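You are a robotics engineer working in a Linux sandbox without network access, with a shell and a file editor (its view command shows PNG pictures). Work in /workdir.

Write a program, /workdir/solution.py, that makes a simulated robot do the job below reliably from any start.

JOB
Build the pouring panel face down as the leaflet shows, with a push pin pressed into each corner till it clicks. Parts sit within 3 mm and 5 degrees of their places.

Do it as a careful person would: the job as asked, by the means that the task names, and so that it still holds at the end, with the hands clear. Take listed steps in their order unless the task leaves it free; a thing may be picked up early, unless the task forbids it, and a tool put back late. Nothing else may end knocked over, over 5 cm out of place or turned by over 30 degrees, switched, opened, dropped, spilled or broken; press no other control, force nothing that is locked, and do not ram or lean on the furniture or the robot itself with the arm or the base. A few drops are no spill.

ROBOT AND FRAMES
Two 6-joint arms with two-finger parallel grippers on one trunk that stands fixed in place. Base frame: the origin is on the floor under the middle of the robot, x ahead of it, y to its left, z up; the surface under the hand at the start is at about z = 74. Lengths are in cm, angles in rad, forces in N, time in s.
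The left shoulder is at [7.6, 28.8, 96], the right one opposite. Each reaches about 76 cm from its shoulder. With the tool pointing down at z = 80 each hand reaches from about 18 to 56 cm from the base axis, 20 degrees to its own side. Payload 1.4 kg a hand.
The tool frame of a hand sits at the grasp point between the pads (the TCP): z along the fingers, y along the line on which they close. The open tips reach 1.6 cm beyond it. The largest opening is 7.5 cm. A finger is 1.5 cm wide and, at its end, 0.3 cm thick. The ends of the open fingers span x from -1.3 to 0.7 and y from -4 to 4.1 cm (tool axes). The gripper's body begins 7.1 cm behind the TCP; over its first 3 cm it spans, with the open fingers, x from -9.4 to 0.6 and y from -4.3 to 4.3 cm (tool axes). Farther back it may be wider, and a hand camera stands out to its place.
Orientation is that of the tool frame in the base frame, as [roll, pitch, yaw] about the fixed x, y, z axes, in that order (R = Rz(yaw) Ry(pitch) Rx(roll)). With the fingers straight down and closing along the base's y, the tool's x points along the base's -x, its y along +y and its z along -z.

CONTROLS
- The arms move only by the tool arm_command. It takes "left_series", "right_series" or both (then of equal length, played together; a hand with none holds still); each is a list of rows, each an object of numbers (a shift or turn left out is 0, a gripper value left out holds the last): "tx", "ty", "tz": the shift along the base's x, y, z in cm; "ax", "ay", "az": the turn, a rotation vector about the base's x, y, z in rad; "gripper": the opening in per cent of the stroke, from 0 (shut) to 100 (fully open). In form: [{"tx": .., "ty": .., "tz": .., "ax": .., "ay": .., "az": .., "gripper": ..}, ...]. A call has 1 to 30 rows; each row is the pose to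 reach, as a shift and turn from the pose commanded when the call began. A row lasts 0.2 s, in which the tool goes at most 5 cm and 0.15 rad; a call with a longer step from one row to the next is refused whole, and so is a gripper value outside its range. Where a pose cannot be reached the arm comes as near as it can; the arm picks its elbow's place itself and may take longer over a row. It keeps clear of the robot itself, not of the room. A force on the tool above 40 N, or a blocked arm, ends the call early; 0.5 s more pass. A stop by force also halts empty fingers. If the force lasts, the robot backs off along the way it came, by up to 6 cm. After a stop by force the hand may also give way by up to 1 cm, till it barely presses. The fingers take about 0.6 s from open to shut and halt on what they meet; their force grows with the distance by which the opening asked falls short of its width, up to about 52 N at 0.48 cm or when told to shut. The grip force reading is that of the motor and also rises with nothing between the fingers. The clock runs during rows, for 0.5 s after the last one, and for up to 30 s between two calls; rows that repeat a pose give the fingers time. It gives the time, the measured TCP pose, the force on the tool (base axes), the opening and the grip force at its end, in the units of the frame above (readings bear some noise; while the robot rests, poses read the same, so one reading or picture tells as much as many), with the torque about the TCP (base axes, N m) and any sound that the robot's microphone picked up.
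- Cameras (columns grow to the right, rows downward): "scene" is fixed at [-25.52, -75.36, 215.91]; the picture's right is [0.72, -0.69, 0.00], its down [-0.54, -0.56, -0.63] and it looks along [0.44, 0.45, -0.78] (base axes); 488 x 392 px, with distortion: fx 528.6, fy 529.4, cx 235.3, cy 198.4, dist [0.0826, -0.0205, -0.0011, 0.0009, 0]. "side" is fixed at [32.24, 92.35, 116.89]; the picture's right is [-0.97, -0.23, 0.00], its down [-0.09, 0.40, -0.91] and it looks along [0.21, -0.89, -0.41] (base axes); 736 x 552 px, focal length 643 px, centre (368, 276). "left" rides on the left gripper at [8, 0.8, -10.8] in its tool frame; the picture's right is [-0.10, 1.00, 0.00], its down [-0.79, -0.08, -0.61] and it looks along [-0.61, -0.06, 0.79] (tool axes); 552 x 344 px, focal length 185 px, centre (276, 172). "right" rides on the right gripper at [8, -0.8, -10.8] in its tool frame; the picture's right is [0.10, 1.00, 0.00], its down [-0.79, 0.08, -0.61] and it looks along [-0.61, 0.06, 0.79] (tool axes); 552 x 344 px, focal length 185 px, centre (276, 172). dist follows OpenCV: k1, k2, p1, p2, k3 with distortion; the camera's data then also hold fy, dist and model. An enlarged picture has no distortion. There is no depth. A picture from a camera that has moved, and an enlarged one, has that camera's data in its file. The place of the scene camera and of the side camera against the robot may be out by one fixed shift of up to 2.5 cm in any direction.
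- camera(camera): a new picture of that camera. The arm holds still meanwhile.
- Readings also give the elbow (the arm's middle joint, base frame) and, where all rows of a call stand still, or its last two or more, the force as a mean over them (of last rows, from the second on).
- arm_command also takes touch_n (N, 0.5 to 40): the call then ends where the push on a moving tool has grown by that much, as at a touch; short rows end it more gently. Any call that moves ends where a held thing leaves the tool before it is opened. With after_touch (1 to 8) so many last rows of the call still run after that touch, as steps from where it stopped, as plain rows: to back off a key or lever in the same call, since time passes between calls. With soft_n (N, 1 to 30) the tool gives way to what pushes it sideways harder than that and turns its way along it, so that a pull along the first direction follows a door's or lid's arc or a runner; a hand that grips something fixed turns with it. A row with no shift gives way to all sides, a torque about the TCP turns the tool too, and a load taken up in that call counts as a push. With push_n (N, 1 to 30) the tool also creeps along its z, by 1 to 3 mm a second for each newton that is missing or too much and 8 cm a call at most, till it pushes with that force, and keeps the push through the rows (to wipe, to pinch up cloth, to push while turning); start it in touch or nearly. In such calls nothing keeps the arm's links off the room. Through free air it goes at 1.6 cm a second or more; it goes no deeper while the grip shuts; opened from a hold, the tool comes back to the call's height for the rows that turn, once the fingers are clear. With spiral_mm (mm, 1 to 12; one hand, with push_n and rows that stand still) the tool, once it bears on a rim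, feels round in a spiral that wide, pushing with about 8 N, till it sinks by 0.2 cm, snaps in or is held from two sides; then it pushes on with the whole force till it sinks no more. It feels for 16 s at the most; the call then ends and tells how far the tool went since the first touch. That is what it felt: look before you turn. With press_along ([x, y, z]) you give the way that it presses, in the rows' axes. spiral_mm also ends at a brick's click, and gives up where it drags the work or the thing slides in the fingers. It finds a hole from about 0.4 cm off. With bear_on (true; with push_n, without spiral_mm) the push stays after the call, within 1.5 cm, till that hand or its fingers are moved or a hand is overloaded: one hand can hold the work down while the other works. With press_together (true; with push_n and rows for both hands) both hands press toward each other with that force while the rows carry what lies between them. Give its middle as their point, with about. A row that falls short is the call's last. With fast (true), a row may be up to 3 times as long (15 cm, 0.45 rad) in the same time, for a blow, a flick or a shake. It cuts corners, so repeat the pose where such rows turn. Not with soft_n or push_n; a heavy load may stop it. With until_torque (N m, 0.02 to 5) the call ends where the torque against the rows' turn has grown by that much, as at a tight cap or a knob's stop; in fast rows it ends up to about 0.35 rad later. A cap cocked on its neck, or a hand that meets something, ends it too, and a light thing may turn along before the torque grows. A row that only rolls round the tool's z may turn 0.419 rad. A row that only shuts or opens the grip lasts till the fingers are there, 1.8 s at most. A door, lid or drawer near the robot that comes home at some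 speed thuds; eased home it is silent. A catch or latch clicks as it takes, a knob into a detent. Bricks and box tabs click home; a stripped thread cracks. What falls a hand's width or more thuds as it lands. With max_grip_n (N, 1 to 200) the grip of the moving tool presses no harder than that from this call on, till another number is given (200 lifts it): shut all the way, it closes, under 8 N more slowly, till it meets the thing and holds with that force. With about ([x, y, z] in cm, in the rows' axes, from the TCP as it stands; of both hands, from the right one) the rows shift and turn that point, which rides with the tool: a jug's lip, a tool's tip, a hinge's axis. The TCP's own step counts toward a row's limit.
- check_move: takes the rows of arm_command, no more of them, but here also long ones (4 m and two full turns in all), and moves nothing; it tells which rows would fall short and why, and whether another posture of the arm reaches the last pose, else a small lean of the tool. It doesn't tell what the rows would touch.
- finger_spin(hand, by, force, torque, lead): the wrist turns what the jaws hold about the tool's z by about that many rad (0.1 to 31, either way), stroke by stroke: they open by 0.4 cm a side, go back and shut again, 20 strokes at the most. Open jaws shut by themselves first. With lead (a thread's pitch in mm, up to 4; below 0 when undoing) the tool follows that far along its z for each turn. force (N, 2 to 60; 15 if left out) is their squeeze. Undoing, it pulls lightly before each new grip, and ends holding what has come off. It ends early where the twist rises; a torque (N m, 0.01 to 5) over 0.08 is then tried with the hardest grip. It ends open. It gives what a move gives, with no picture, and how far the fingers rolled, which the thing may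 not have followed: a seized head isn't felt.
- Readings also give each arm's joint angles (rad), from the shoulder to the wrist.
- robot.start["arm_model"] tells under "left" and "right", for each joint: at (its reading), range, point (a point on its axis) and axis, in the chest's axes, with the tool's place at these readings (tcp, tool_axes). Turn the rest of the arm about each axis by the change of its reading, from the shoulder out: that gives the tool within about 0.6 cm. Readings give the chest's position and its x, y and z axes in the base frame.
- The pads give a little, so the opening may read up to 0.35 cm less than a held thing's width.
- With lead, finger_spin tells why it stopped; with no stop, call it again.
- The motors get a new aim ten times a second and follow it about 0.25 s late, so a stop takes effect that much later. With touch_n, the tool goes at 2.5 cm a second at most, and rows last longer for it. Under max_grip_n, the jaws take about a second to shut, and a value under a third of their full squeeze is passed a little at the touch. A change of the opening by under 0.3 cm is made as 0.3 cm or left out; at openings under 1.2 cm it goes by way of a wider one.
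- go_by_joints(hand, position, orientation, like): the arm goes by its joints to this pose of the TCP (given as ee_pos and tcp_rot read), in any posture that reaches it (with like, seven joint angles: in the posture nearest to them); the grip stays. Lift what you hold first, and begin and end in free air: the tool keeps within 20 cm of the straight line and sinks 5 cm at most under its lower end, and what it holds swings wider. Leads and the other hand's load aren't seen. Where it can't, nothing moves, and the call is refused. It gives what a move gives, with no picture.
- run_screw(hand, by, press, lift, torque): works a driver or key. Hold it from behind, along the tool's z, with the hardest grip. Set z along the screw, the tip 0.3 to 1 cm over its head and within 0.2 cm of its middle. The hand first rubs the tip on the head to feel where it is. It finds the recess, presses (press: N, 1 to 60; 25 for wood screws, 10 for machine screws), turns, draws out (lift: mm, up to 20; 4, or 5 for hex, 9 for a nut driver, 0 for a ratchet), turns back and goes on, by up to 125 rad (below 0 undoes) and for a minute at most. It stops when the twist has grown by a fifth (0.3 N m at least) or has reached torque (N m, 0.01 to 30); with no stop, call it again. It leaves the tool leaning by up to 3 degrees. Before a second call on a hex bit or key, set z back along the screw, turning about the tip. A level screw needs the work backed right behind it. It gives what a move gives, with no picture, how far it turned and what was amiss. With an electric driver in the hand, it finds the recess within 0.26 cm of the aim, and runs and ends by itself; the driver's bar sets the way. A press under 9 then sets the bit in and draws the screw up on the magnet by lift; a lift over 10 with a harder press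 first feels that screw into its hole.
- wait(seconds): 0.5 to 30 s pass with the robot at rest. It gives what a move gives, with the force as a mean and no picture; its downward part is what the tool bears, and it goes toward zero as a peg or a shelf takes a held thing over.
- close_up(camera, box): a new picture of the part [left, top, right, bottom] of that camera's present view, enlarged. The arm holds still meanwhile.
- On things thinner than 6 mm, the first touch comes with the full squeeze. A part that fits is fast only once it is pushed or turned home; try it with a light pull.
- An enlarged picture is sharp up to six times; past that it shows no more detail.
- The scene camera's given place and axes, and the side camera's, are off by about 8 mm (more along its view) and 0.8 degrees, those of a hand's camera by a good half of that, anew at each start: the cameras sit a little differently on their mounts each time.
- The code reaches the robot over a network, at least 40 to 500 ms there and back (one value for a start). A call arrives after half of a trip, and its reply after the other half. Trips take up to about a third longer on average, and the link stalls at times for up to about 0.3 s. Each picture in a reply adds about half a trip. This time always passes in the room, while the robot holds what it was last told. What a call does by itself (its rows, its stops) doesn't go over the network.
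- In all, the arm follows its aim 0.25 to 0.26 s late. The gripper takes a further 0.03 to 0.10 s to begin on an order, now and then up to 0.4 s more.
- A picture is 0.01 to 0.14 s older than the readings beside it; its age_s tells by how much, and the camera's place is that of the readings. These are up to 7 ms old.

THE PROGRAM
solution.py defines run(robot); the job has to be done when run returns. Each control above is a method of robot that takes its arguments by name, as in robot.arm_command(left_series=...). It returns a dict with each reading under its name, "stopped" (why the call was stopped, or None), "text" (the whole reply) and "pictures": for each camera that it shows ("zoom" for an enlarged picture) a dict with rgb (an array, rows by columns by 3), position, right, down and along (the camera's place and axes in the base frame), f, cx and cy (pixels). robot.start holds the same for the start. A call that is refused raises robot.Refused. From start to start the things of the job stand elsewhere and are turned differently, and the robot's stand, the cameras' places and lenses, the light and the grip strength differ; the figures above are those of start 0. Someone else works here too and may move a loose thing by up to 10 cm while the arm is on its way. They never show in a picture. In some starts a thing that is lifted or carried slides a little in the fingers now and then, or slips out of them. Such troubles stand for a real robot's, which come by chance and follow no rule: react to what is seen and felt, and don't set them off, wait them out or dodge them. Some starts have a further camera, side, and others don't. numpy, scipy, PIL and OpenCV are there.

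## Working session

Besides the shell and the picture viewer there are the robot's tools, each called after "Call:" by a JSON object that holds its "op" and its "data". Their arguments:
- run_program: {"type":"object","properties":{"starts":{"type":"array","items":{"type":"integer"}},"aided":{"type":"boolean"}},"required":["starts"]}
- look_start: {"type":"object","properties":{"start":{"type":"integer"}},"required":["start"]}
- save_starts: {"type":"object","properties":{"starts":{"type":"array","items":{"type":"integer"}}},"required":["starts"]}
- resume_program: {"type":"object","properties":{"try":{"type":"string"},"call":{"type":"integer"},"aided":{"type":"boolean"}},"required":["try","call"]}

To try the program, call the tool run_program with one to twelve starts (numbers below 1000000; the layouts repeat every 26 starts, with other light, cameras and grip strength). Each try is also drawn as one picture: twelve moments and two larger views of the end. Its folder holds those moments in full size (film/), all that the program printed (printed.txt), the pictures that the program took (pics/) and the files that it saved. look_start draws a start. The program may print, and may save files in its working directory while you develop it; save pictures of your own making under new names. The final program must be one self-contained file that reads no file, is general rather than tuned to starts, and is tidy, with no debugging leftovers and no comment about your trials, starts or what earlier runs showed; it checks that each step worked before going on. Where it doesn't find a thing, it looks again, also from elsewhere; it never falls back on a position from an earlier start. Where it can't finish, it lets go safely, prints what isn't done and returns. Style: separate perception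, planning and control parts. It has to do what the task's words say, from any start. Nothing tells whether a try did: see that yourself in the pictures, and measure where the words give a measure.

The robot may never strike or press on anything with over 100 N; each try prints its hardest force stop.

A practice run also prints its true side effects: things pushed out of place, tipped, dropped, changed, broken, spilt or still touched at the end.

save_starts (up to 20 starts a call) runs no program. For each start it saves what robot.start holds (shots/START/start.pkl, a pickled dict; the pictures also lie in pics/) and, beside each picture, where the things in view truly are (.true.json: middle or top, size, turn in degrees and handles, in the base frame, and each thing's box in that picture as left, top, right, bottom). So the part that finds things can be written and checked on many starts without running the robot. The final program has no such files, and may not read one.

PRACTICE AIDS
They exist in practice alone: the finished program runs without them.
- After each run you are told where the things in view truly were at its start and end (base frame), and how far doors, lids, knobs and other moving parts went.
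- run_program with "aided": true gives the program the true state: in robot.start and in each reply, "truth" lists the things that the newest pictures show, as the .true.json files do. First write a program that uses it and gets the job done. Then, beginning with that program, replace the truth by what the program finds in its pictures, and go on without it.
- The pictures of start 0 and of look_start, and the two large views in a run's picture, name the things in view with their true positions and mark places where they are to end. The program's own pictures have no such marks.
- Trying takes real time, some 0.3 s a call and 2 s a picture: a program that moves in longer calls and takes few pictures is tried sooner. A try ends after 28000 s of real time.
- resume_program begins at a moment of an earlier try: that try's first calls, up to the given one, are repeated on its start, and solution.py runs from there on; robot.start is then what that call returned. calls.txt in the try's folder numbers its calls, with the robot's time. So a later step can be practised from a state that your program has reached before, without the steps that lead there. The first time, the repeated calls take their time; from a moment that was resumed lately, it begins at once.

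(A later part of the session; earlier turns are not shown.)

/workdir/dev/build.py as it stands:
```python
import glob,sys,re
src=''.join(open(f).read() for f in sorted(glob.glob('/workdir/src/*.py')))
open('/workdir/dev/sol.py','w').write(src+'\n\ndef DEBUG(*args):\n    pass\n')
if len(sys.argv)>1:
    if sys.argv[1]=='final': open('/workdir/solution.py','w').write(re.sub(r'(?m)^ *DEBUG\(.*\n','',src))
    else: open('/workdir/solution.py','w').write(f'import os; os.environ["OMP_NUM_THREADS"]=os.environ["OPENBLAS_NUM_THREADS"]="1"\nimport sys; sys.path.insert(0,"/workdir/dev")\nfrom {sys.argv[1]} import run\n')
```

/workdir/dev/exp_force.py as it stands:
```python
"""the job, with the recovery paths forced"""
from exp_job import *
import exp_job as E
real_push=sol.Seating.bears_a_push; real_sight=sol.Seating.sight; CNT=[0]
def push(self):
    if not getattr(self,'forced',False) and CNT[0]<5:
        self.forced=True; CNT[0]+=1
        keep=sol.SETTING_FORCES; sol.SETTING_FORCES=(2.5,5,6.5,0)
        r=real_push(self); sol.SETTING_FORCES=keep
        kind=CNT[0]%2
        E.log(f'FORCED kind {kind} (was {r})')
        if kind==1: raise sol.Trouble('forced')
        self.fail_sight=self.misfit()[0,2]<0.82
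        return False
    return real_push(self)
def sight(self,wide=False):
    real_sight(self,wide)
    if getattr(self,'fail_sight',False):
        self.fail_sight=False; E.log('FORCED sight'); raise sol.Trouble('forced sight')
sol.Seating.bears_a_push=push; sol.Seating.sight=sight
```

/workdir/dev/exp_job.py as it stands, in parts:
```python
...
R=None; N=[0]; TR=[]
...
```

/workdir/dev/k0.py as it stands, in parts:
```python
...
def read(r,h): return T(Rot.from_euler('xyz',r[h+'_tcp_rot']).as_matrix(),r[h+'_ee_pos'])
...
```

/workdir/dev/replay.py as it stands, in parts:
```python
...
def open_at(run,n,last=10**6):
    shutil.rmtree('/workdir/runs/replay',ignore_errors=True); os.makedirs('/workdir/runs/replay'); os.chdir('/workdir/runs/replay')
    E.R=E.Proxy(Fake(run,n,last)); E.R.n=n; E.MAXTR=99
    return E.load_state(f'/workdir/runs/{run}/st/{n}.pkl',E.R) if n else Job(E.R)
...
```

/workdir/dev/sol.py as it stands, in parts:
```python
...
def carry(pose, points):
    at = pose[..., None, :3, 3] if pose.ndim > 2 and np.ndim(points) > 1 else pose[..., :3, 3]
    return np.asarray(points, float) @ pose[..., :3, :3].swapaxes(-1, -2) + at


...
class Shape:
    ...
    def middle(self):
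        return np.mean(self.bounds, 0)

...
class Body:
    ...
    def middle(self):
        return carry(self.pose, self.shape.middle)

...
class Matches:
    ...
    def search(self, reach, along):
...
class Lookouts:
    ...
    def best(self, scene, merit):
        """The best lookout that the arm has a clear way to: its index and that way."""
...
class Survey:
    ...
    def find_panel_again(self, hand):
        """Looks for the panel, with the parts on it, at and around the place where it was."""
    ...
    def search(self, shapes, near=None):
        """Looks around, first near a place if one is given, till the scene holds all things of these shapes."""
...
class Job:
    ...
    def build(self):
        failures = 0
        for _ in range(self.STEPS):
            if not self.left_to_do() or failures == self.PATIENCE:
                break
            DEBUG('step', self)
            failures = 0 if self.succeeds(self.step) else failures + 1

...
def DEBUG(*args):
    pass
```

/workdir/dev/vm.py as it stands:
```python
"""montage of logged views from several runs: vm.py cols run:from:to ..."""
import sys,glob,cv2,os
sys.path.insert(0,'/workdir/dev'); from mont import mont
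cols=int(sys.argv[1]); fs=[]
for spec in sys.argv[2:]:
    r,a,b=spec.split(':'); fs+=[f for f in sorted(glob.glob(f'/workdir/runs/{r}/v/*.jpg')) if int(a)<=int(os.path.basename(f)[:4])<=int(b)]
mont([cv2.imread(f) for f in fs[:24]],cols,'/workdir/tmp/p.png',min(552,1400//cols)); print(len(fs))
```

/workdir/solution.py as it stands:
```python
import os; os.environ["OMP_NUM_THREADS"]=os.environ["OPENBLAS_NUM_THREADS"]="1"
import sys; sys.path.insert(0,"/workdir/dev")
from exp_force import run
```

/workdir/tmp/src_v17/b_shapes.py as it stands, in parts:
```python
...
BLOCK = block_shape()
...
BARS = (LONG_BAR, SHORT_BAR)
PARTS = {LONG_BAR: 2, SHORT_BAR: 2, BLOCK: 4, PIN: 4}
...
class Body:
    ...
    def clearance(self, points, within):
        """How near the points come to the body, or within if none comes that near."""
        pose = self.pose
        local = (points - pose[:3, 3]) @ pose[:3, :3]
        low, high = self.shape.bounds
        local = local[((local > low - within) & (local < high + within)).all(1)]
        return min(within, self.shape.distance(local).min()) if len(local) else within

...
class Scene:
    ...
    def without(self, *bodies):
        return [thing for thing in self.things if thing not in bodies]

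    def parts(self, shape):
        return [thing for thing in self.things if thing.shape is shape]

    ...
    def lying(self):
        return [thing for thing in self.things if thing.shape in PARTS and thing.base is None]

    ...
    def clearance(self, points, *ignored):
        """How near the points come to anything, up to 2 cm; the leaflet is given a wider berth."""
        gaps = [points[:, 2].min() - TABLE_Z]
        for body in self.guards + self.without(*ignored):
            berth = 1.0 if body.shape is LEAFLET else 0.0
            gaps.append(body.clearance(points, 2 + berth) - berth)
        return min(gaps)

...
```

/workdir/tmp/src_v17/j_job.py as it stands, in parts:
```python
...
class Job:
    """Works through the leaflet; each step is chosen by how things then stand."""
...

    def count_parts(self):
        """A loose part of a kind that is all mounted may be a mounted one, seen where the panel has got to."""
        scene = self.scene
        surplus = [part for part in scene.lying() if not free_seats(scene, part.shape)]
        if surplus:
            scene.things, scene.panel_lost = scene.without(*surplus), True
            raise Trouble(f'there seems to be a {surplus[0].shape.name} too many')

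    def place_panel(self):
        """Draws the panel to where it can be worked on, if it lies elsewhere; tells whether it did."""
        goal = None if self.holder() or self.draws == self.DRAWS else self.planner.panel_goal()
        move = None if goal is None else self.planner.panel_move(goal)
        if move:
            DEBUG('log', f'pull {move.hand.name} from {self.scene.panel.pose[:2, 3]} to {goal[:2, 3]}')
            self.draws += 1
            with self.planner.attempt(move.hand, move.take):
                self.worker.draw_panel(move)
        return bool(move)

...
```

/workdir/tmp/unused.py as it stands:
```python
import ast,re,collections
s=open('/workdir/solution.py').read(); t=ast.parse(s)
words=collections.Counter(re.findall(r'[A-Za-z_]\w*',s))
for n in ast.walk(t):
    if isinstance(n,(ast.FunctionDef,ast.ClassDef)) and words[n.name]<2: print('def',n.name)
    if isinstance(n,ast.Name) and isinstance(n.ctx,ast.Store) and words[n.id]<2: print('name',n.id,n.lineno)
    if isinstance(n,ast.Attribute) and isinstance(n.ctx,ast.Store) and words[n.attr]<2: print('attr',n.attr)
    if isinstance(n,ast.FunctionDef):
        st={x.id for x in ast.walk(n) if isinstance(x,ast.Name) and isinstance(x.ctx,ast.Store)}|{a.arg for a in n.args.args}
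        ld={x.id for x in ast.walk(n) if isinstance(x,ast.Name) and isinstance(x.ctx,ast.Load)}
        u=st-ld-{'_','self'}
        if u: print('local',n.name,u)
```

```bash
cd /workdir && cat src/d_find.py | sed -n 95,311p; grep -n "class Scene" -A110 src/b_shapes.py src/f_plan.py src/c_fit.py | cut -d- -f3- | head -130
```

```text
        found = [Lead(best[k, n], shape, self.places[k, n], stencils(shape)[turns[k, n]][0]) for k, n in peaks]
        return sorted(found, key=lambda lead: -lead.promise)

    def by_colour(self, shape, hiding, least=0.52):
        """Where the map has a patch of the shape's colour and size."""
        suits = self.redrawn(colour_map(self.view, shape, hiding, 0.35), 0.35)
        return self.leads(shape, [cv2.filter2D(suits, -1, stencil) for _, stencil in stencils(shape)], least)

    def by_edges(self, bar, things, ground):
        """Where edges that none of the things accounts for run like the sides of a bar, on one thing as the ground."""
        known = self.view.cover(self.view.camera.bodies())
        columns, rows = Matches(self.view, things, things, 0, 2).pixels.round().astype(int).T
        known[rows, columns] = 1
        fresh = self.redrawn(cv2.dilate(known, np.ones((5, 5))), 1) == 0
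        along_x, along_y = np.gradient(np.sqrt(self.rgb), axis=(0, 1))
        slope = along_x + 1j * along_y
        heading = -fresh.astype(int) * (slope ** 2).sum(-1) / ((np.abs(slope) ** 2).sum(-1) + EDGE_STEP ** 2)
        on_ground = self.redrawn(self.view.cover([ground], 20)) > 0
        scores = []
        for yaw, stencil in stencils(bar):
            rim = cv2.dilate(np.float32(stencil > 0), np.ones((3, 3))) - (stencil > 0)
            runs = np.float32(np.maximum((heading * np.exp(-2j * yaw)).real, 0))
            scores.append(cv2.filter2D(runs, -1, rim / rim.sum()) * on_ground)
        return self.leads(bar, scores, 0.3)


def overlay(view, bodies, things, slack):
    """Shifts each body on its level to where its outline best covers its colour; tells how well each does."""
    small = view.shrunk(3)
    suits = colour_map(small, bodies[0].shape, look_alikes(bodies[0].shape, things), 0.5)
    scores = []
    for body in bodies:
        pixel, depth = small.project(body.middle)
        scale = small.focal / max(depth, 8)
        inside = small.cover([body])
        band = cv2.dilate(inside, np.ones((2 * int(0.3 * scale) + 3,) * 2)) - inside
        pad = int(slack * scale) + 1
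        stencil = np.float32(inside / max(inside.sum(), 1) - band / max(band.sum(), 1))
        score = cv2.matchTemplate(np.pad(suits, pad, constant_values=0.5), stencil, cv2.TM_CCORR)
        _, best, _, shift = cv2.minMaxLoc(score)
        body.pose = shifted(body.pose, small.on_level(pixel + shift - pad, body.middle[2]) - body.middle)
        scores.append(best)
    return np.array(scores)


def likeness(fit, body):
    """How well a fitted body explains the pictures, scaled to the contrast of its edges; holes count for a third."""
    share, count = fit.support(body)
    holes = fit.holes & (fit.owner == fit.fitted.index(body))
    share = share if holes.sum() < 6 else (2 * share + fit.agree[holes].mean()) / 3
    return share * soft(count, 10, 30) * {PIN: 1.2, BLOCK: 1.2, RACK: 0.82}.get(body.shape, 1)


def guesses_at(lead, eye, things, rests):
    """Groups of near guesses at the thing behind a lead, one group for each way that it may lie and face."""
    shape, sight = lead.shape, eye + np.outer(np.linspace(0.8, 1.01, 40), lead.place - eye)
    floor = level_of(things, sight)
    k = np.argmax(sight[:, 2] < floor + 1.25)
    if shape is PIN:
        turns = np.arange(0, 360, 15).reshape(4, 6)
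    else:
        turns = np.add.outer((0, 90, 180, 270), (-6, 0, 6)) if shape is BLOCK else [(-2, 0, 2)]
    return [[Body(shape, level_pose(shape, *sight[k, :2], floor[k], lead.yaw + turn * DEG) @ rest) for turn in group]
            for rest in rests for group in turns]


def guesses_in_dowels(lead, eye, panel):
    """Groups of guesses at a pin that leans in a dowel near the line of sight to a lead."""
    tops = carry(panel.pose, np.c_[DOWELS, np.full(4, DOWEL_HEIGHT)])
    near = (norm(np.cross(tops + 1.5 * UP - eye, unit(lead.place - eye))) < 3) & (lead.shape is PIN)
    return [[Body(PIN, leaning_pin(top, yaw * DEG)) for yaw in group]
            for top in tops[near] for group in np.arange(0, 360, 15).reshape(6, 4)]


def uneven(body, things):
    """Whether there is a step in what lies under a body or right beside it."""
    away = carry(body.pose, body.shape.skin[::3]) - body.middle
    return np.ptp(level_of(things, body.middle + away + 0.4 * unit(away))) > 0.2


def let_down(body, things, eye):
    """Moves a body along its line of sight, and tilts it, till it rests on what lies under it."""
    for _ in range(2):
        middle = body.middle
        away = carry(body.pose, body.shape.skin[::2]) - middle
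        above = middle[2] + away[:, 2] - level_of(things, middle + away - 0.3 * unit(away))
        rows = np.c_[np.ones(len(away)), away[:, 1], -away[:, 0]]
        lift, *tilt = linprog((1, 0, 0), -rows, above, bounds=[(None, None), (-0.22, 0.22), (-0.22, 0.22)]).x
        moved = middle + lift * (middle - eye) / (middle - eye)[2]
        body.pose = make_pose(rot_of((*tilt, 0)), moved) @ shifted(body.pose, -middle)


def best_match(view, things, groups, slack, fresh=False):
    """Of groups of guesses at a thing that lies at rest, the likest one, fitted, and its likeness."""
    best, scores = [], []
    for group in groups:
        body = group[0]
        if len(group) > 1:
            overlay(view, group, things, slack)
            body = group[overlay(view, group, things, 0.6).argmax()]
        doubt = spread(0.25, 0.15, 0.12, 0.1) if body.shape is PIN else spread(0.5, 0.05, 0.12, 0.006)
        if body.shape is not PIN and uneven(body, things):
            doubt = spread(0.5, 0.05, 0.3, 0.04)
            if fresh:
                let_down(body, things, view.camera.pose[:3, 3])
        fit = align([view], things + [body], {body: doubt}, 0.5 if body.shape in (PIN, BLOCK) else 1.8)
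        best.append(body)
        scores.append(likeness(fit, body))
    DEBUG('match', view, [best[np.argmax(scores)]], things, [(b.shape.name, s) for b, s in zip(best, scores)])
    body = best[np.argmax(scores)]
    if body.shape is PIN:
        body.pose = rolled(body.pose, (0, 1, 0) if upright(body) else np.cross(UP, body.pose[:3, 2]))
    return body, max(scores)


def unhidden(view, body, things):
    """The share of a body that is in the picture with nothing before it."""
    points, eye = carry(body.pose, body.shape.skin[::4]), view.camera.pose[:3, 3]
    pixels, depth = view.project(points)
    others = view.camera.bodies() + [thing for thing in things if thing is not body]
    return np.mean(view.inside(pixels) & (depth > NEAREST) & (cast_all(others, eye, points - eye)[0] > 0.93))


def examine(hand, scene, leads, coloured):
    """The likest thing behind some rival leads, from a close picture, and its likeness.

    Once the work has begun, a part may have fallen and lie in any way. The close picture's colours line the guesses
    up only if the leads came by colour.
    """
    eye, lying = hand.camera().pose[:3, 3], scene.without(hand.load)

    def guesses(odd):
        groups = [group for lead in leads
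                  for group in guesses_at(lead, eye, lying, ODD_RESTS.get(lead.shape, []) if odd else [np.eye(4)])]
        return groups if coloured else [group[1:2] for group in groups]

    usual, odd = guesses(False), (guesses(True) + guesses_in_dowels(leads[0], eye, scene.panel)) * scene.surveyed()
    view = hand.look(np.vstack([group[0].corners() for group in usual + odd]), margin=1.5)
    slack = 1.5 if leads[0].shape in (PIN, BLOCK) else 4.0
    body, score = best_match(view, lying, usual, slack, fresh=True)
    if odd:
        other, rival = best_match(view, lying, odd, slack, fresh=True)
        body, score = (other, rival - 0.05) if rival - 0.05 > score else (body, score)
    apart = (all(thing.clearance(body.middle[None], 1.0) > 0.3 for thing in lying)
             and scene.room(carry(body.pose, body.shape.skin)) > -0.6)
    return body, score if apart and unhidden(view, body, scene.things) > 0.9 else min(score, LIKELY)


def scan(hand, scene, enough):
    """Adds the things that the hand now sees to the scene, a missing part if its likeness is above enough.

    Gives places that want another look.
    """
    chart, unsure = Chart(hand.look(), TABLE_Z + 1.2), []

    def follow_up(leads, coloured):
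        leads = sorted(leads, key=lambda lead: -lead.promise)
        while leads:
            promise, shape, place, yaw = leads[0]
            first = Body(shape, level_pose(shape, *place[:2], level_of(scene.without(hand.load), place[None])[0], yaw))
            rivals = [lead for lead in leads if (lead.shape is PIN) == (shape is PIN)
                      and first.clearance(np.array([[*lead.place[:2], first.middle[2]]]), 1.0) < 1.0]
            leads = [lead for lead in leads if not any(lead is rival for rival in rivals)]
            if unhidden(chart.view, first, scene.things) < 0.8:
                unsure.extend([place] * int(promise > 0.62))
                continue
            body, score = examine(hand, scene, list({lead.shape: lead for lead in reversed(rivals)}.values()), coloured)
            needed = enough if body.shape in PARTS else LIKELY
            if score > (needed if scene.missing(body.shape) else SURE):
                scene.things.append(body)
            elif promise > 0.7 or score > 0.5:
                unsure.append(place)

    patches = [chart.by_colour(shape, look_alikes(shape, scene.things)) for shape in (*PARTS, RACK)]
    follow_up(sum(patches, []), coloured=True)
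    for bar in BARS:
        if scene.surveyed() and scene.missing(bar):
            follow_up(chart.by_edges(bar, scene.things, scene.panel)[:3], coloured=False)
    return unsure


class LeafletFinder:
    """Adds up, picture by picture, where along each line behind the panel the table steps up to white paper."""

    ALONG = np.arange(-50, 51)

    def __init__(self, scene):
        self.scene, self.views = scene, []
        behind, yaw = grid(np.arange(LEAFLET_NEAREST, 38, 0.4), np.arange(-20, 21) * DEG)
        self.lines = shifted(flat_pose(behind, 0, TABLE_Z, yaw), scene.panel.middle * (1, 1, 0))
        self.steps = np.zeros((len(self.lines), len(self.ALONG)))

    def add(self, view):
        hidden = view.cover(view.camera.bodies() + [self.scene.panel], 2)

        def sample(x):
            z = max(x, 0) * LEAFLET_TOP[1] / LEAFLET_TOP[0]
            pixels, depth = view.project(carry(self.lines, level_map([x], self.ALONG, z)[0]))
            shown = cv2.remap(1 - hidden, np.float32(pixels), None, cv2.INTER_NEAREST) * (depth > NEAREST)
            return np.where(shown[..., None] > 0, view.colours(pixels), np.nan)

        table = np.max([sample(x).max(-1) for x in (-1.4, -0.7)], 0)
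        paper = np.max([sample(x).min(-1) for x in (0.3, 0.7, 1.1)], 0)
        self.steps += np.nan_to_num(soft(paper / (table + 2), 0.95, 1.2) - 0.5)
        self.views.append(view)

    def leaflet(self):
        """The leaflet, if the pictures so far show its front foot and where that ends; else None."""
        sums = cv2.blur(np.clip(self.steps, -1, 1), (2 * LEAFLET_HALF + 1, 1), borderType=cv2.BORDER_CONSTANT)
        line, k = np.unravel_index(sums.argmax(), sums.shape)
        rival = sums[line, np.abs(self.ALONG - self.ALONG[k]) > 5].max()
        if sums.max() < 0.7 or sums.max() - rival < 0.06:
            return None
        leaflet = Body(LEAFLET, self.lines[line] @ flat_pose(0, self.ALONG[k], 0))
        align(self.views, self.scene.things + [leaflet], {leaflet: lying(0.6, 0.02)}, 1.5)
        DEBUG('match', self.views[-1], [leaflet], self.scene.things, [('s', sums.max()), ('r', sums.max() - rival)])
        return leaflet
src/b_shapes.py:333:class Scene:
    """What is known to stand where."""

    def __init__(self):
        self.things = []
        self.guards = []                # spaces to keep out of
        self.panel = self.mat = None
        self.panel_lost = False
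        self.doubted = None             # a part on the panel that wants a second look
        self.extent = None              # points that are surely on the table
        self.last_seen = {}             # by shape: where a part went missing

    def forget(self, part):
        self.things.remove(part)
        self.last_seen[part.shape] = part.middle

    def without(self, *bodies):
        return [thing for thing in self.things if thing not in bodies]

    def parts(self, shape):
        return [thing for thing in self.things if thing.shape is shape]

    def missing(self, shape):
        return len(self.parts(shape)) < PARTS.get(shape, 1)

    def surveyed(self):
        return self.extent is not None

    def mounted(self, shape):
        return [part for part in self.parts(shape) if part.base is self.panel]

    def loose(self, shape):
        return [part for part in self.parts(shape) if part.base is not self.panel]

    def lying(self):
        return [thing for thing in self.things if thing.shape in PARTS and thing.base is None]

    def due(self):
        """The kind of part that is to be mounted next."""
        return next((shape for shape, count in PARTS.items() if len(self.mounted(shape)) < count), None)

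    def on_panel(self, part):
        """Whether any of a part is over the panel or right beside it."""
        points = carry(inverse(self.panel.pose) @ part.pose, part.shape.skin)
        return np.all(np.abs(points[:, :2]) < PANEL_HALF + 0.5, axis=1).any()

    @staticmethod
    def beside(part, others):
        return any(other.clearance(carry(part.pose, part.shape.skin), 4.0) < 4.0 for other in others)

    def assembly(self):
        return [self.panel] + [thing for thing in self.things if thing.base is self.panel]

    def clearance(self, points, *ignored):
        """How near the points come to anything, up to 2 cm; the leaflet is given a wider berth."""
        gaps = [points[:, 2].min() - TABLE_Z]
        for body in self.guards + self.without(*ignored):
            berth = 1.0 if body.shape is LEAFLET else 0.0
            gaps.append(body.clearance(points, 2 + berth) - berth)
        return min(gaps)

    def room(self, points, *ignored):
        """How near the points come to a thing other than the table and the mat, up to 2 cm."""
        return min(thing.clearance(points, 2.0) for thing in self.without(self.mat, *ignored))


class Relief:
    """The height of whatever is uppermost, as a map of the table."""

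    STEP = 0.4
    PLACES = level_map(np.arange(10, 94, STEP), np.arange(-70, 82, STEP), TABLE_Z)

    def __init__(self, bodies):
        self.heights = np.float32(level_of(bodies, self.PLACES.reshape(-1, 3)).reshape(self.PLACES.shape[:2]))

    @classmethod
    def cells(cls, points):
        index = np.round((points - cls.PLACES[0, 0])[..., :2] / cls.STEP).astype(int)
        return tuple(np.moveaxis(np.clip(index, 0, np.subtract(cls.PLACES.shape[:2], 1)), -1, 0))

    def around(self, within, extreme=cv2.dilate):
        """The map of the greatest height, or with erode the least, that near to each place."""
        width = 2 * round(within / self.STEP) + 1
        return extreme(self.heights, cv2.getStructuringElement(cv2.MORPH_ELLIPSE, (width, width)))
```

```bash
cd /workdir && ls runs/080_start300/v | awk '$0>"0068" && $0<"0082"' | head -40; python3 dev/vm.py 3 080_start300:69:74
```

```text
0068_034.jpg
0071_035.jpg
0072_036.jpg
0073_037.jpg
0074_038.jpg
0078_039.jpg
0079_040.jpg
4
```

```bash
cd /workdir && python3 dev/vm.py 3 080_start300:60:74; grep -n "SURE\|LIKELY *=" src/*.py | head; ls runs/080_start300/st | head -3;  ls runs/080_start300/v | awk '$0>"0158" && $0<"0163"'
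```

```text
13
src/d_find.py:5:LIKELY, SURE = 0.62, 0.85
src/d_find.py:263:            if score > (needed if scene.missing(body.shape) else SURE):
0.pkl
161.pkl
179.pkl
0160_070.jpg
0161_071.jpg
```

View /workdir/tmp/p.png

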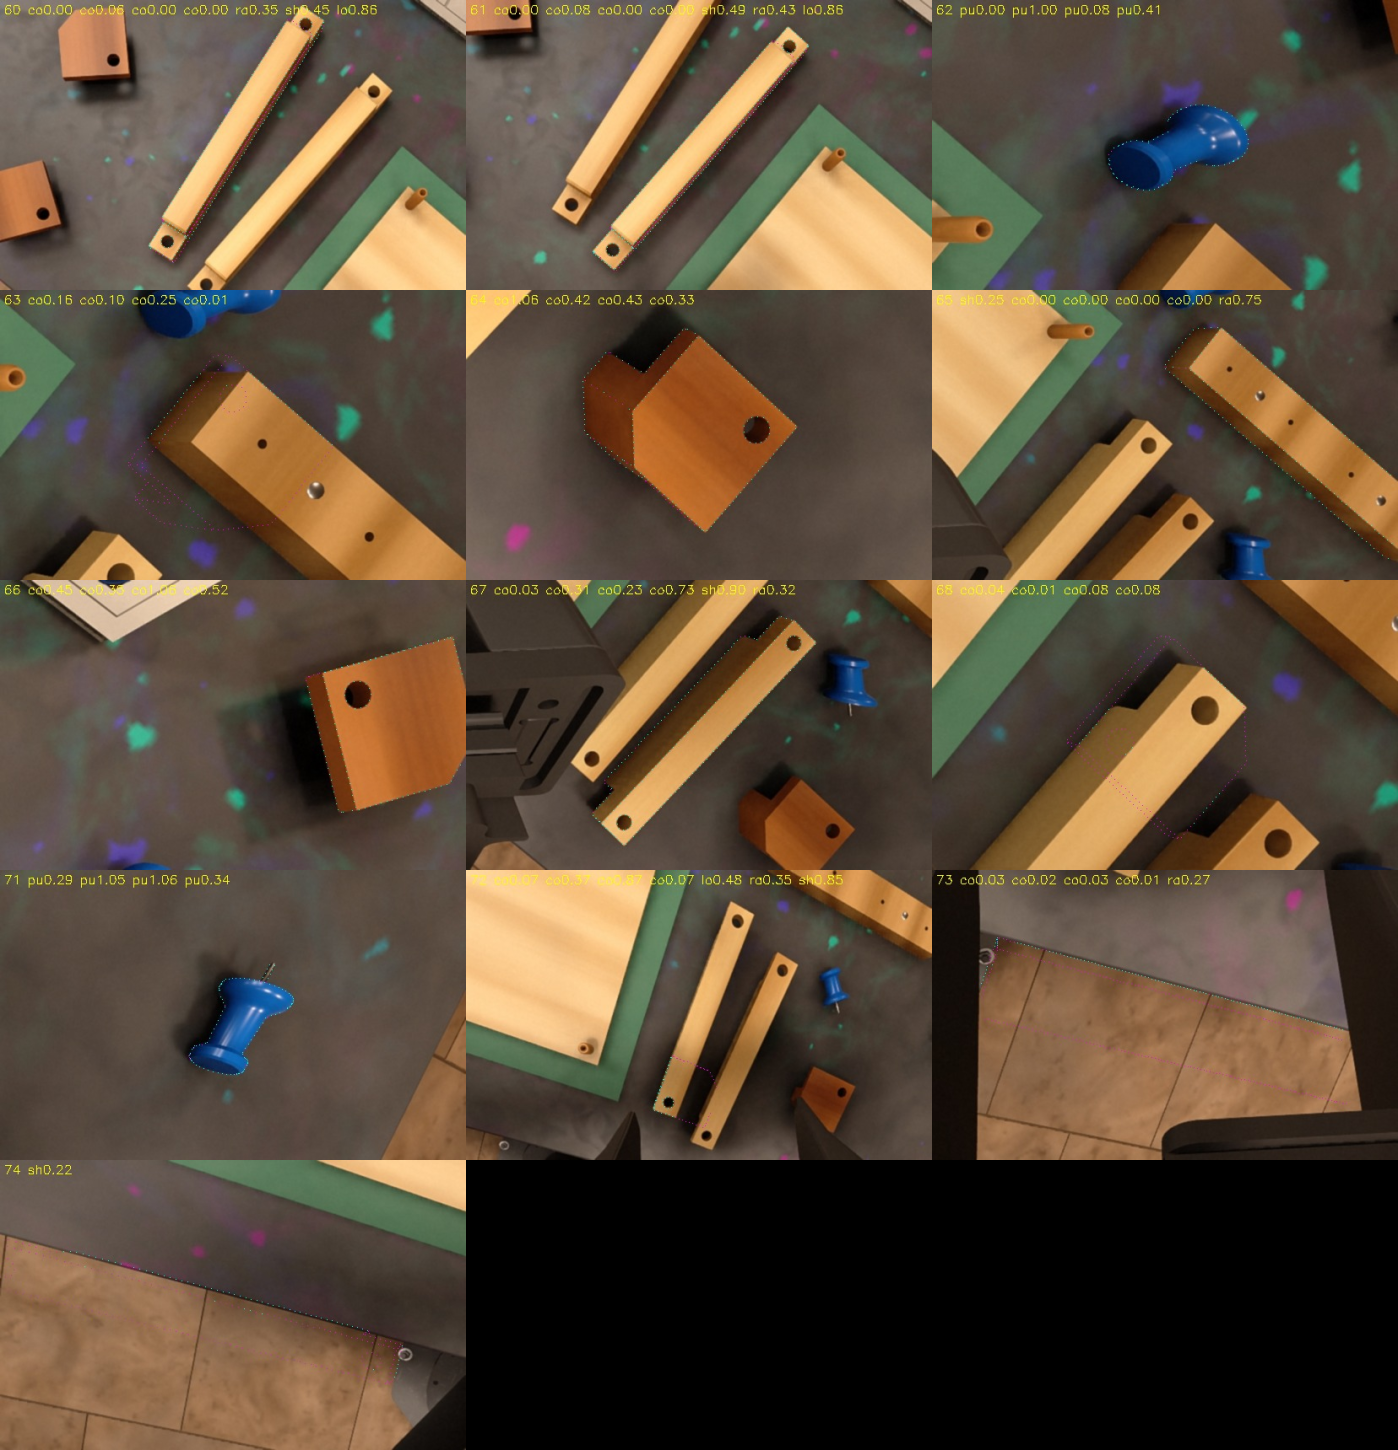

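```bash
cd /workdir && python3 - <<'EOF'
p='src/d_find.py'; s=open(p).read()
old='''    DEBUG('match', view, [best[np.argmax(scores)]], things'''
new='''    bars = [body for body, score in zip(best, scores) if body.shape in BARS and score > 0.7]
    for k, body in enumerate(best):
        if body.shape is BLOCK and any(bar.clearance(carry(body.pose, BLOCK.skin), 1.0) < -0.3 for bar in bars):
            scores[k] = 0.0     # the end of a bar may look like a block
'''+old
assert s.count(old)==1
open(p,'w').write(s.replace(old,new))
p='src/j_job.py'; s=open(p).read()
old=s[s.index("    def count_parts(self):"):s.index("    def place_panel(self):")]
new='''    def count_parts(self):
        """With one too many of a kind, a loose one is mistaken or the panel has moved; so both are looked for anew."""
        scene = self.scene
        for shape, count in PARTS.items():
            if len(scene.parts(shape)) > count:
                DEBUG('log', f'surplus {shape.name}')
                scene.things = scene.without(*(part for part in scene.lying() if part.shape is shape))
                self.survey.find_panel_again(self.robot.out[-1])
                self.survey.search([shape])

'''
open(p,'w').write(s.replace(old,new))
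EOF
cat dev/replay.py; grep -n "def clearance" -A12 src/b_shapes.py | head -40
cat > dev/exp_short.py <<'EOF'
"""the job, up to a call"""
from exp_job import *
import exp_job as E
real_step=sol.Job.step
def step(self):
    if E.R.n>420: raise KeyboardInterrupt
    return real_step(self)
sol.Job.step=step
EOF
python3 dev/build.py exp_short; echo /workdir/runs/080_start300/st/161.pkl > dev/resume.txt
```

```text
"""replay.py run checkpoint last_call : re-runs the job offline on recorded replies (output in runs/replay)"""
import sys,os,shutil; sys.path.insert(0,'/workdir/dev')
import exp_job as E
from xp import *
def replies(run):
    R={}; f=open(f'/workdir/runs/{run}/replies.pkl','rb')
    while True:
        try: n,k,o=pickle.load(f); R[n]=(k,o)
        except EOFError: return R
@functools.lru_cache(None)
def files(run):
    import glob
    F=sorted((f for f in glob.glob(f'/workdir/runs/{run}/pics/*.png') if not os.path.basename(f).startswith('000')),key=lambda f:int(os.path.basename(f).split('_')[0]))
    L=[n for n,(k,o) in replies(run).items() if o['pictures']]; return dict(zip(L[::-1],F[::-1]))
def rgb(run,n,name): return cv2.imread(files(run)[n])[...,::-1].copy()
class Fake:
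    Refused=OSError
    def __init__(s,run,n,last):
        s.run,s.n,s.last,s.R=run,n,last,replies(run); p=f'/workdir/runs/{run}/start.pkl'; s.start=pickle.load(open(p,'rb')) if os.path.exists(p) else None
    def __getattr__(s,k):
        def f(**a):
            s.n+=1
            if s.n>s.last or s.n not in s.R or s.R[s.n][0]!=k: print('replay ends at',s.n,k); raise KeyboardInterrupt
            o=s.R[s.n][1]; return {**o,'pictures':{n:{**p,'rgb':rgb(s.run,s.n,n)} for n,p in o['pictures'].items()}}
        return f
def open_at(run,n,last=10**6):
    shutil.rmtree('/workdir/runs/replay',ignore_errors=True); os.makedirs('/workdir/runs/replay'); os.chdir('/workdir/runs/replay')
    E.R=E.Proxy(Fake(run,n,last)); E.R.n=n; E.MAXTR=99
    return E.load_state(f'/workdir/runs/{run}/st/{n}.pkl',E.R) if n else Job(E.R)
if __name__=='__main__':
    n=int(sys.argv[2]); job=open_at(sys.argv[1],n,int(sys.argv[3]))
    try:
        job.build()
    except KeyboardInterrupt: pass
    print(open('log.txt').read())
303:    def clearance(self, points, within):
304-        """How near the points come to the body, or within if none comes that near."""
305-        pose = self.pose
306-        local = (points - pose[:3, 3]) @ pose[:3, :3]
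307-        low, high = self.shape.bounds
308-        local = local[((local > low - within) & (local < high + within)).all(1)]
309-        return min(within, self.shape.distance(local).min()) if len(local) else within
310-
311-    def corners(self):
312-        return carry(self.pose, np.vstack(self.shape.corners))
313-
314-
315-def cast_all(bodies, eye, rays, shrink=0.0):
--
386:    def clearance(self, points, *ignored):
387-        """How near the points come to anything, up to 2 cm; the leaflet is given a wider berth."""
388-        gaps = [points[:, 2].min() - TABLE_Z]
389-        for body in self.guards + self.without(*ignored):
390-            berth = 1.0 if body.shape is LEAFLET else 0.0
391-            gaps.append(body.clearance(points, 2 + berth) - berth)
392-        return min(gaps)
393-
394-    def room(self, points, *ignored):
395-        """How near the points come to a thing other than the table and the mat, up to 2 cm."""
396-        return min(thing.clearance(points, 2.0) for thing in self.without(self.mat, *ignored))
397-
398-
```

```bash
cd /workdir && cat > tmp/rp72.py <<'EOF'
import sys; sys.path.insert(0,'/workdir/dev')
from replay import *
real=sol.examine
def ex(hand,scene,leads,coloured):
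    b,s=real(hand,scene,leads,coloured); print(E.R.n,b.shape.name,round(s,2),b.middle.round(1)); return b,s
sol.examine=ex
job=open_at('080_start300',0,74)
try: job.build()
except KeyboardInterrupt: pass
EOF
OMP_NUM_THREADS=1 timeout 400 python3 tmp/rp72.py
```

```text
57 corner block 1.17 [35.1 44.1 74.9]
58 push pin 0.97 [ 52.9 -26.4  75.2]
59 corner block 1.18 [49.5 47.8 75. ]
60 long bar 0.86 [51.9 34.  75. ]
61 long bar 0.86 [51.2 27.3 75. ]
62 push pin 1.0 [ 66.2 -11.1  75.2]
63 corner block 0.25 [ 61.3 -15.2  74.9]
64 corner block 1.06 [ 42.1 -29.5  75.1]
65 rack 0.75 [ 62.4 -24.5  74.9]
66 corner block 1.06 [ 78.1 -14.6  75.1]
67 short bar 0.9 [ 43.5 -19.3  74.9]
68 corner block 0.08 [ 53.1 -14.3  74.9]
71 push pin 1.06 [ 54.9 -42.   75.2]
72 short bar 0.85 [ 45.5 -13.9  75. ]
73 rack 0.27 [ 26.1 -25.2  74.8]
74 short bar 0.22 [27.1 10.4 75. ]
replay ends at 75 arm_command
```

Call:
{"op": "resume_program", "data": {"try": "080_start300", "call": 161}}

```text
start 300: the program ran to its end; ended at 763 s after 286 calls; force stops 0; side effects: none; picture: runs/081_start300/film.png
truly, at the start (base frame, cm): long bar middle [50.1, 27.7, 75.0], turned -1.0 degrees; short bar middle [44.7, -13.5, 75.0], turned -2.0 degrees; long bar middle [50.7, 34.5, 75.0], turned 7.0 degrees; short bar middle [42.6, -18.8, 75.0], turned -5.0 degrees; corner block middle [33.8, 44.5, 74.9], turned -125.0 degrees; corner block middle [48.2, 48.3, 74.9], turned -136.0 degrees; corner block middle [41.3, -29.2, 74.9], turned -93.0 degrees; corner block middle [77.2, -13.9, 74.9], turned 55.0 degrees; blue push pin middle [73.2, -26.2, 75.2], turned -5.0 degrees; blue push pin middle [54.3, -41.6, 75.2], turned -110.0 degrees; blue push pin middle [52.1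, -25.9, 75.2], turned -36.0 degrees; blue push pin middle [65.2, -10.5, 75.2], turned -131.0 degrees; birch panel middle [47.0, 7.0, 75.9], turned -90.0 degrees
truly, at the end (base frame, cm): long bar middle [38.0, 7.1, 75.9], turned -90.0 degrees; short bar middle [48.0, -11.4, 75.0], turned -1.0 degrees; long bar middle [55.9, 7.0, 75.9], turned -90.0 degrees; short bar middle [42.6, -18.8, 75.0], turned -5.0 degrees; corner block middle [33.8, 44.5, 74.9], turned -125.0 degrees; corner block middle [48.2, 48.3, 74.9], turned -136.0 degrees; corner block middle [41.3, -29.2, 74.9], turned -93.0 degrees; corner block middle [67.4, -7.2, 74.9], turned 62.0 degrees; blue push pin middle [67.7, -35.1, 75.2], turned -2.0 degrees; blue push pin middle [54.3, -41.6, 75.2], turned -110.0 degrees; blue push pin middle [52.1, -25.9, 75.2], turned -36.0 degrees; blue push pin middle [62.8, -9.5, 75.2], turned -102.0 degrees; birch panel middle [47.0, 7.0, 75.9], turned -90.0 degrees; panel leaflet middle [81.5, 18.1, 87.3], turned -86.0 degrees
LEFT {'short bar': 2, 'corner block': 4, 'push pin': 4} real 239 troubles []
```

```bash
cd /workdir && grep -E "surplus|refind|fetch|pick|TROUBLE|look |mount|lay |pull" runs/081_start300/log.txt | sed -E 's/ q \[.*//; s/ +/ /g' | cut -c1-130; python3 dev/build.py final && python3 tmp/unused.py; awk 'length>120{print FILENAME": "FNR}' solution.py; grep -c DEBUG solution.py; python3 -c "import solution"; wc -l solution.py; cp solution.py tmp/final_v18.py; cp -r src tmp/src_v18
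```

```text
 161 surplus corner block
 164 refind 0.86 249 moved [ 0.1 0.06 0.06 0. 0. -0. ]
 165 refind 0.88 254 moved [ 0.09 0.05 0.05 0. 0. -0. ]
 166 refind 0.33 81 moved [ 0.03 -9.66 -0.03 -0. -0. -0. ]
 173 look 0 right [ 42. -9. 102.] 2 2 3 4 1
 177 look 1 right [32. 12. 95.] 2 2 3 4 1
 180 look 2 right [ 59. -24. 94.] 2 2 4 4 1
 180 pick rake right short bar for [ 78. -14. 75.] cost -15.2
 195 fetch corner block [ 78.1 -14.4 75. ] by [-9.5 8. 0. ] cost -16.3 bar x [ 0.63 0.75 -0.21] z [-0.39 0.54 0.75]
 255 look 0 right [ 52. -14. 95.] 2 2 4 5 1
 255 surplus push pin
 258 refind 0.93 220 moved [-0.12 0.02 0.08 0. 0. 0. ]
 259 refind 0.92 223 moved [-0.12 0.02 0.09 0. 0. 0. ]
 264 look 0 right [ 41. -9. 102.] 2 2 4 2 1
 269 look 1 right [38. 13. 94.] 2 2 4 2 1
 275 look 2 right [ 58. -27. 94.] 2 2 4 4 1
 275 fetch push pin [ 74.1 -26.7 75.2] by [ -6.2 -10.7 0. ] cost -15.3 bar x [ 0.82 -0.48 -0.31] z [ 0.08 -0.44 0.89]
 335 look 0 right [ 54. -30. 95.] 2 2 4 4 1
 335 lay short bar right cost 3.7 from [ 56. -28. 87.] to [ 49. -12. 74.] relay True
 345 pick long bar left cost 0.4 from [52. 34. 75.] to [57. 7. 75.] relay False
 365 mount long bar left cost 0.1 from [51. 34. 79.] to [57. 7. 75.] relay False
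 393 pick long bar left cost 1.9 from [51. 27. 75.] to [39. 7. 75.] relay False
 413 mount long bar left cost 1.9 from [51. 27. 80.] to [39. 7. 75.] relay False
0
2874 solution.py
```

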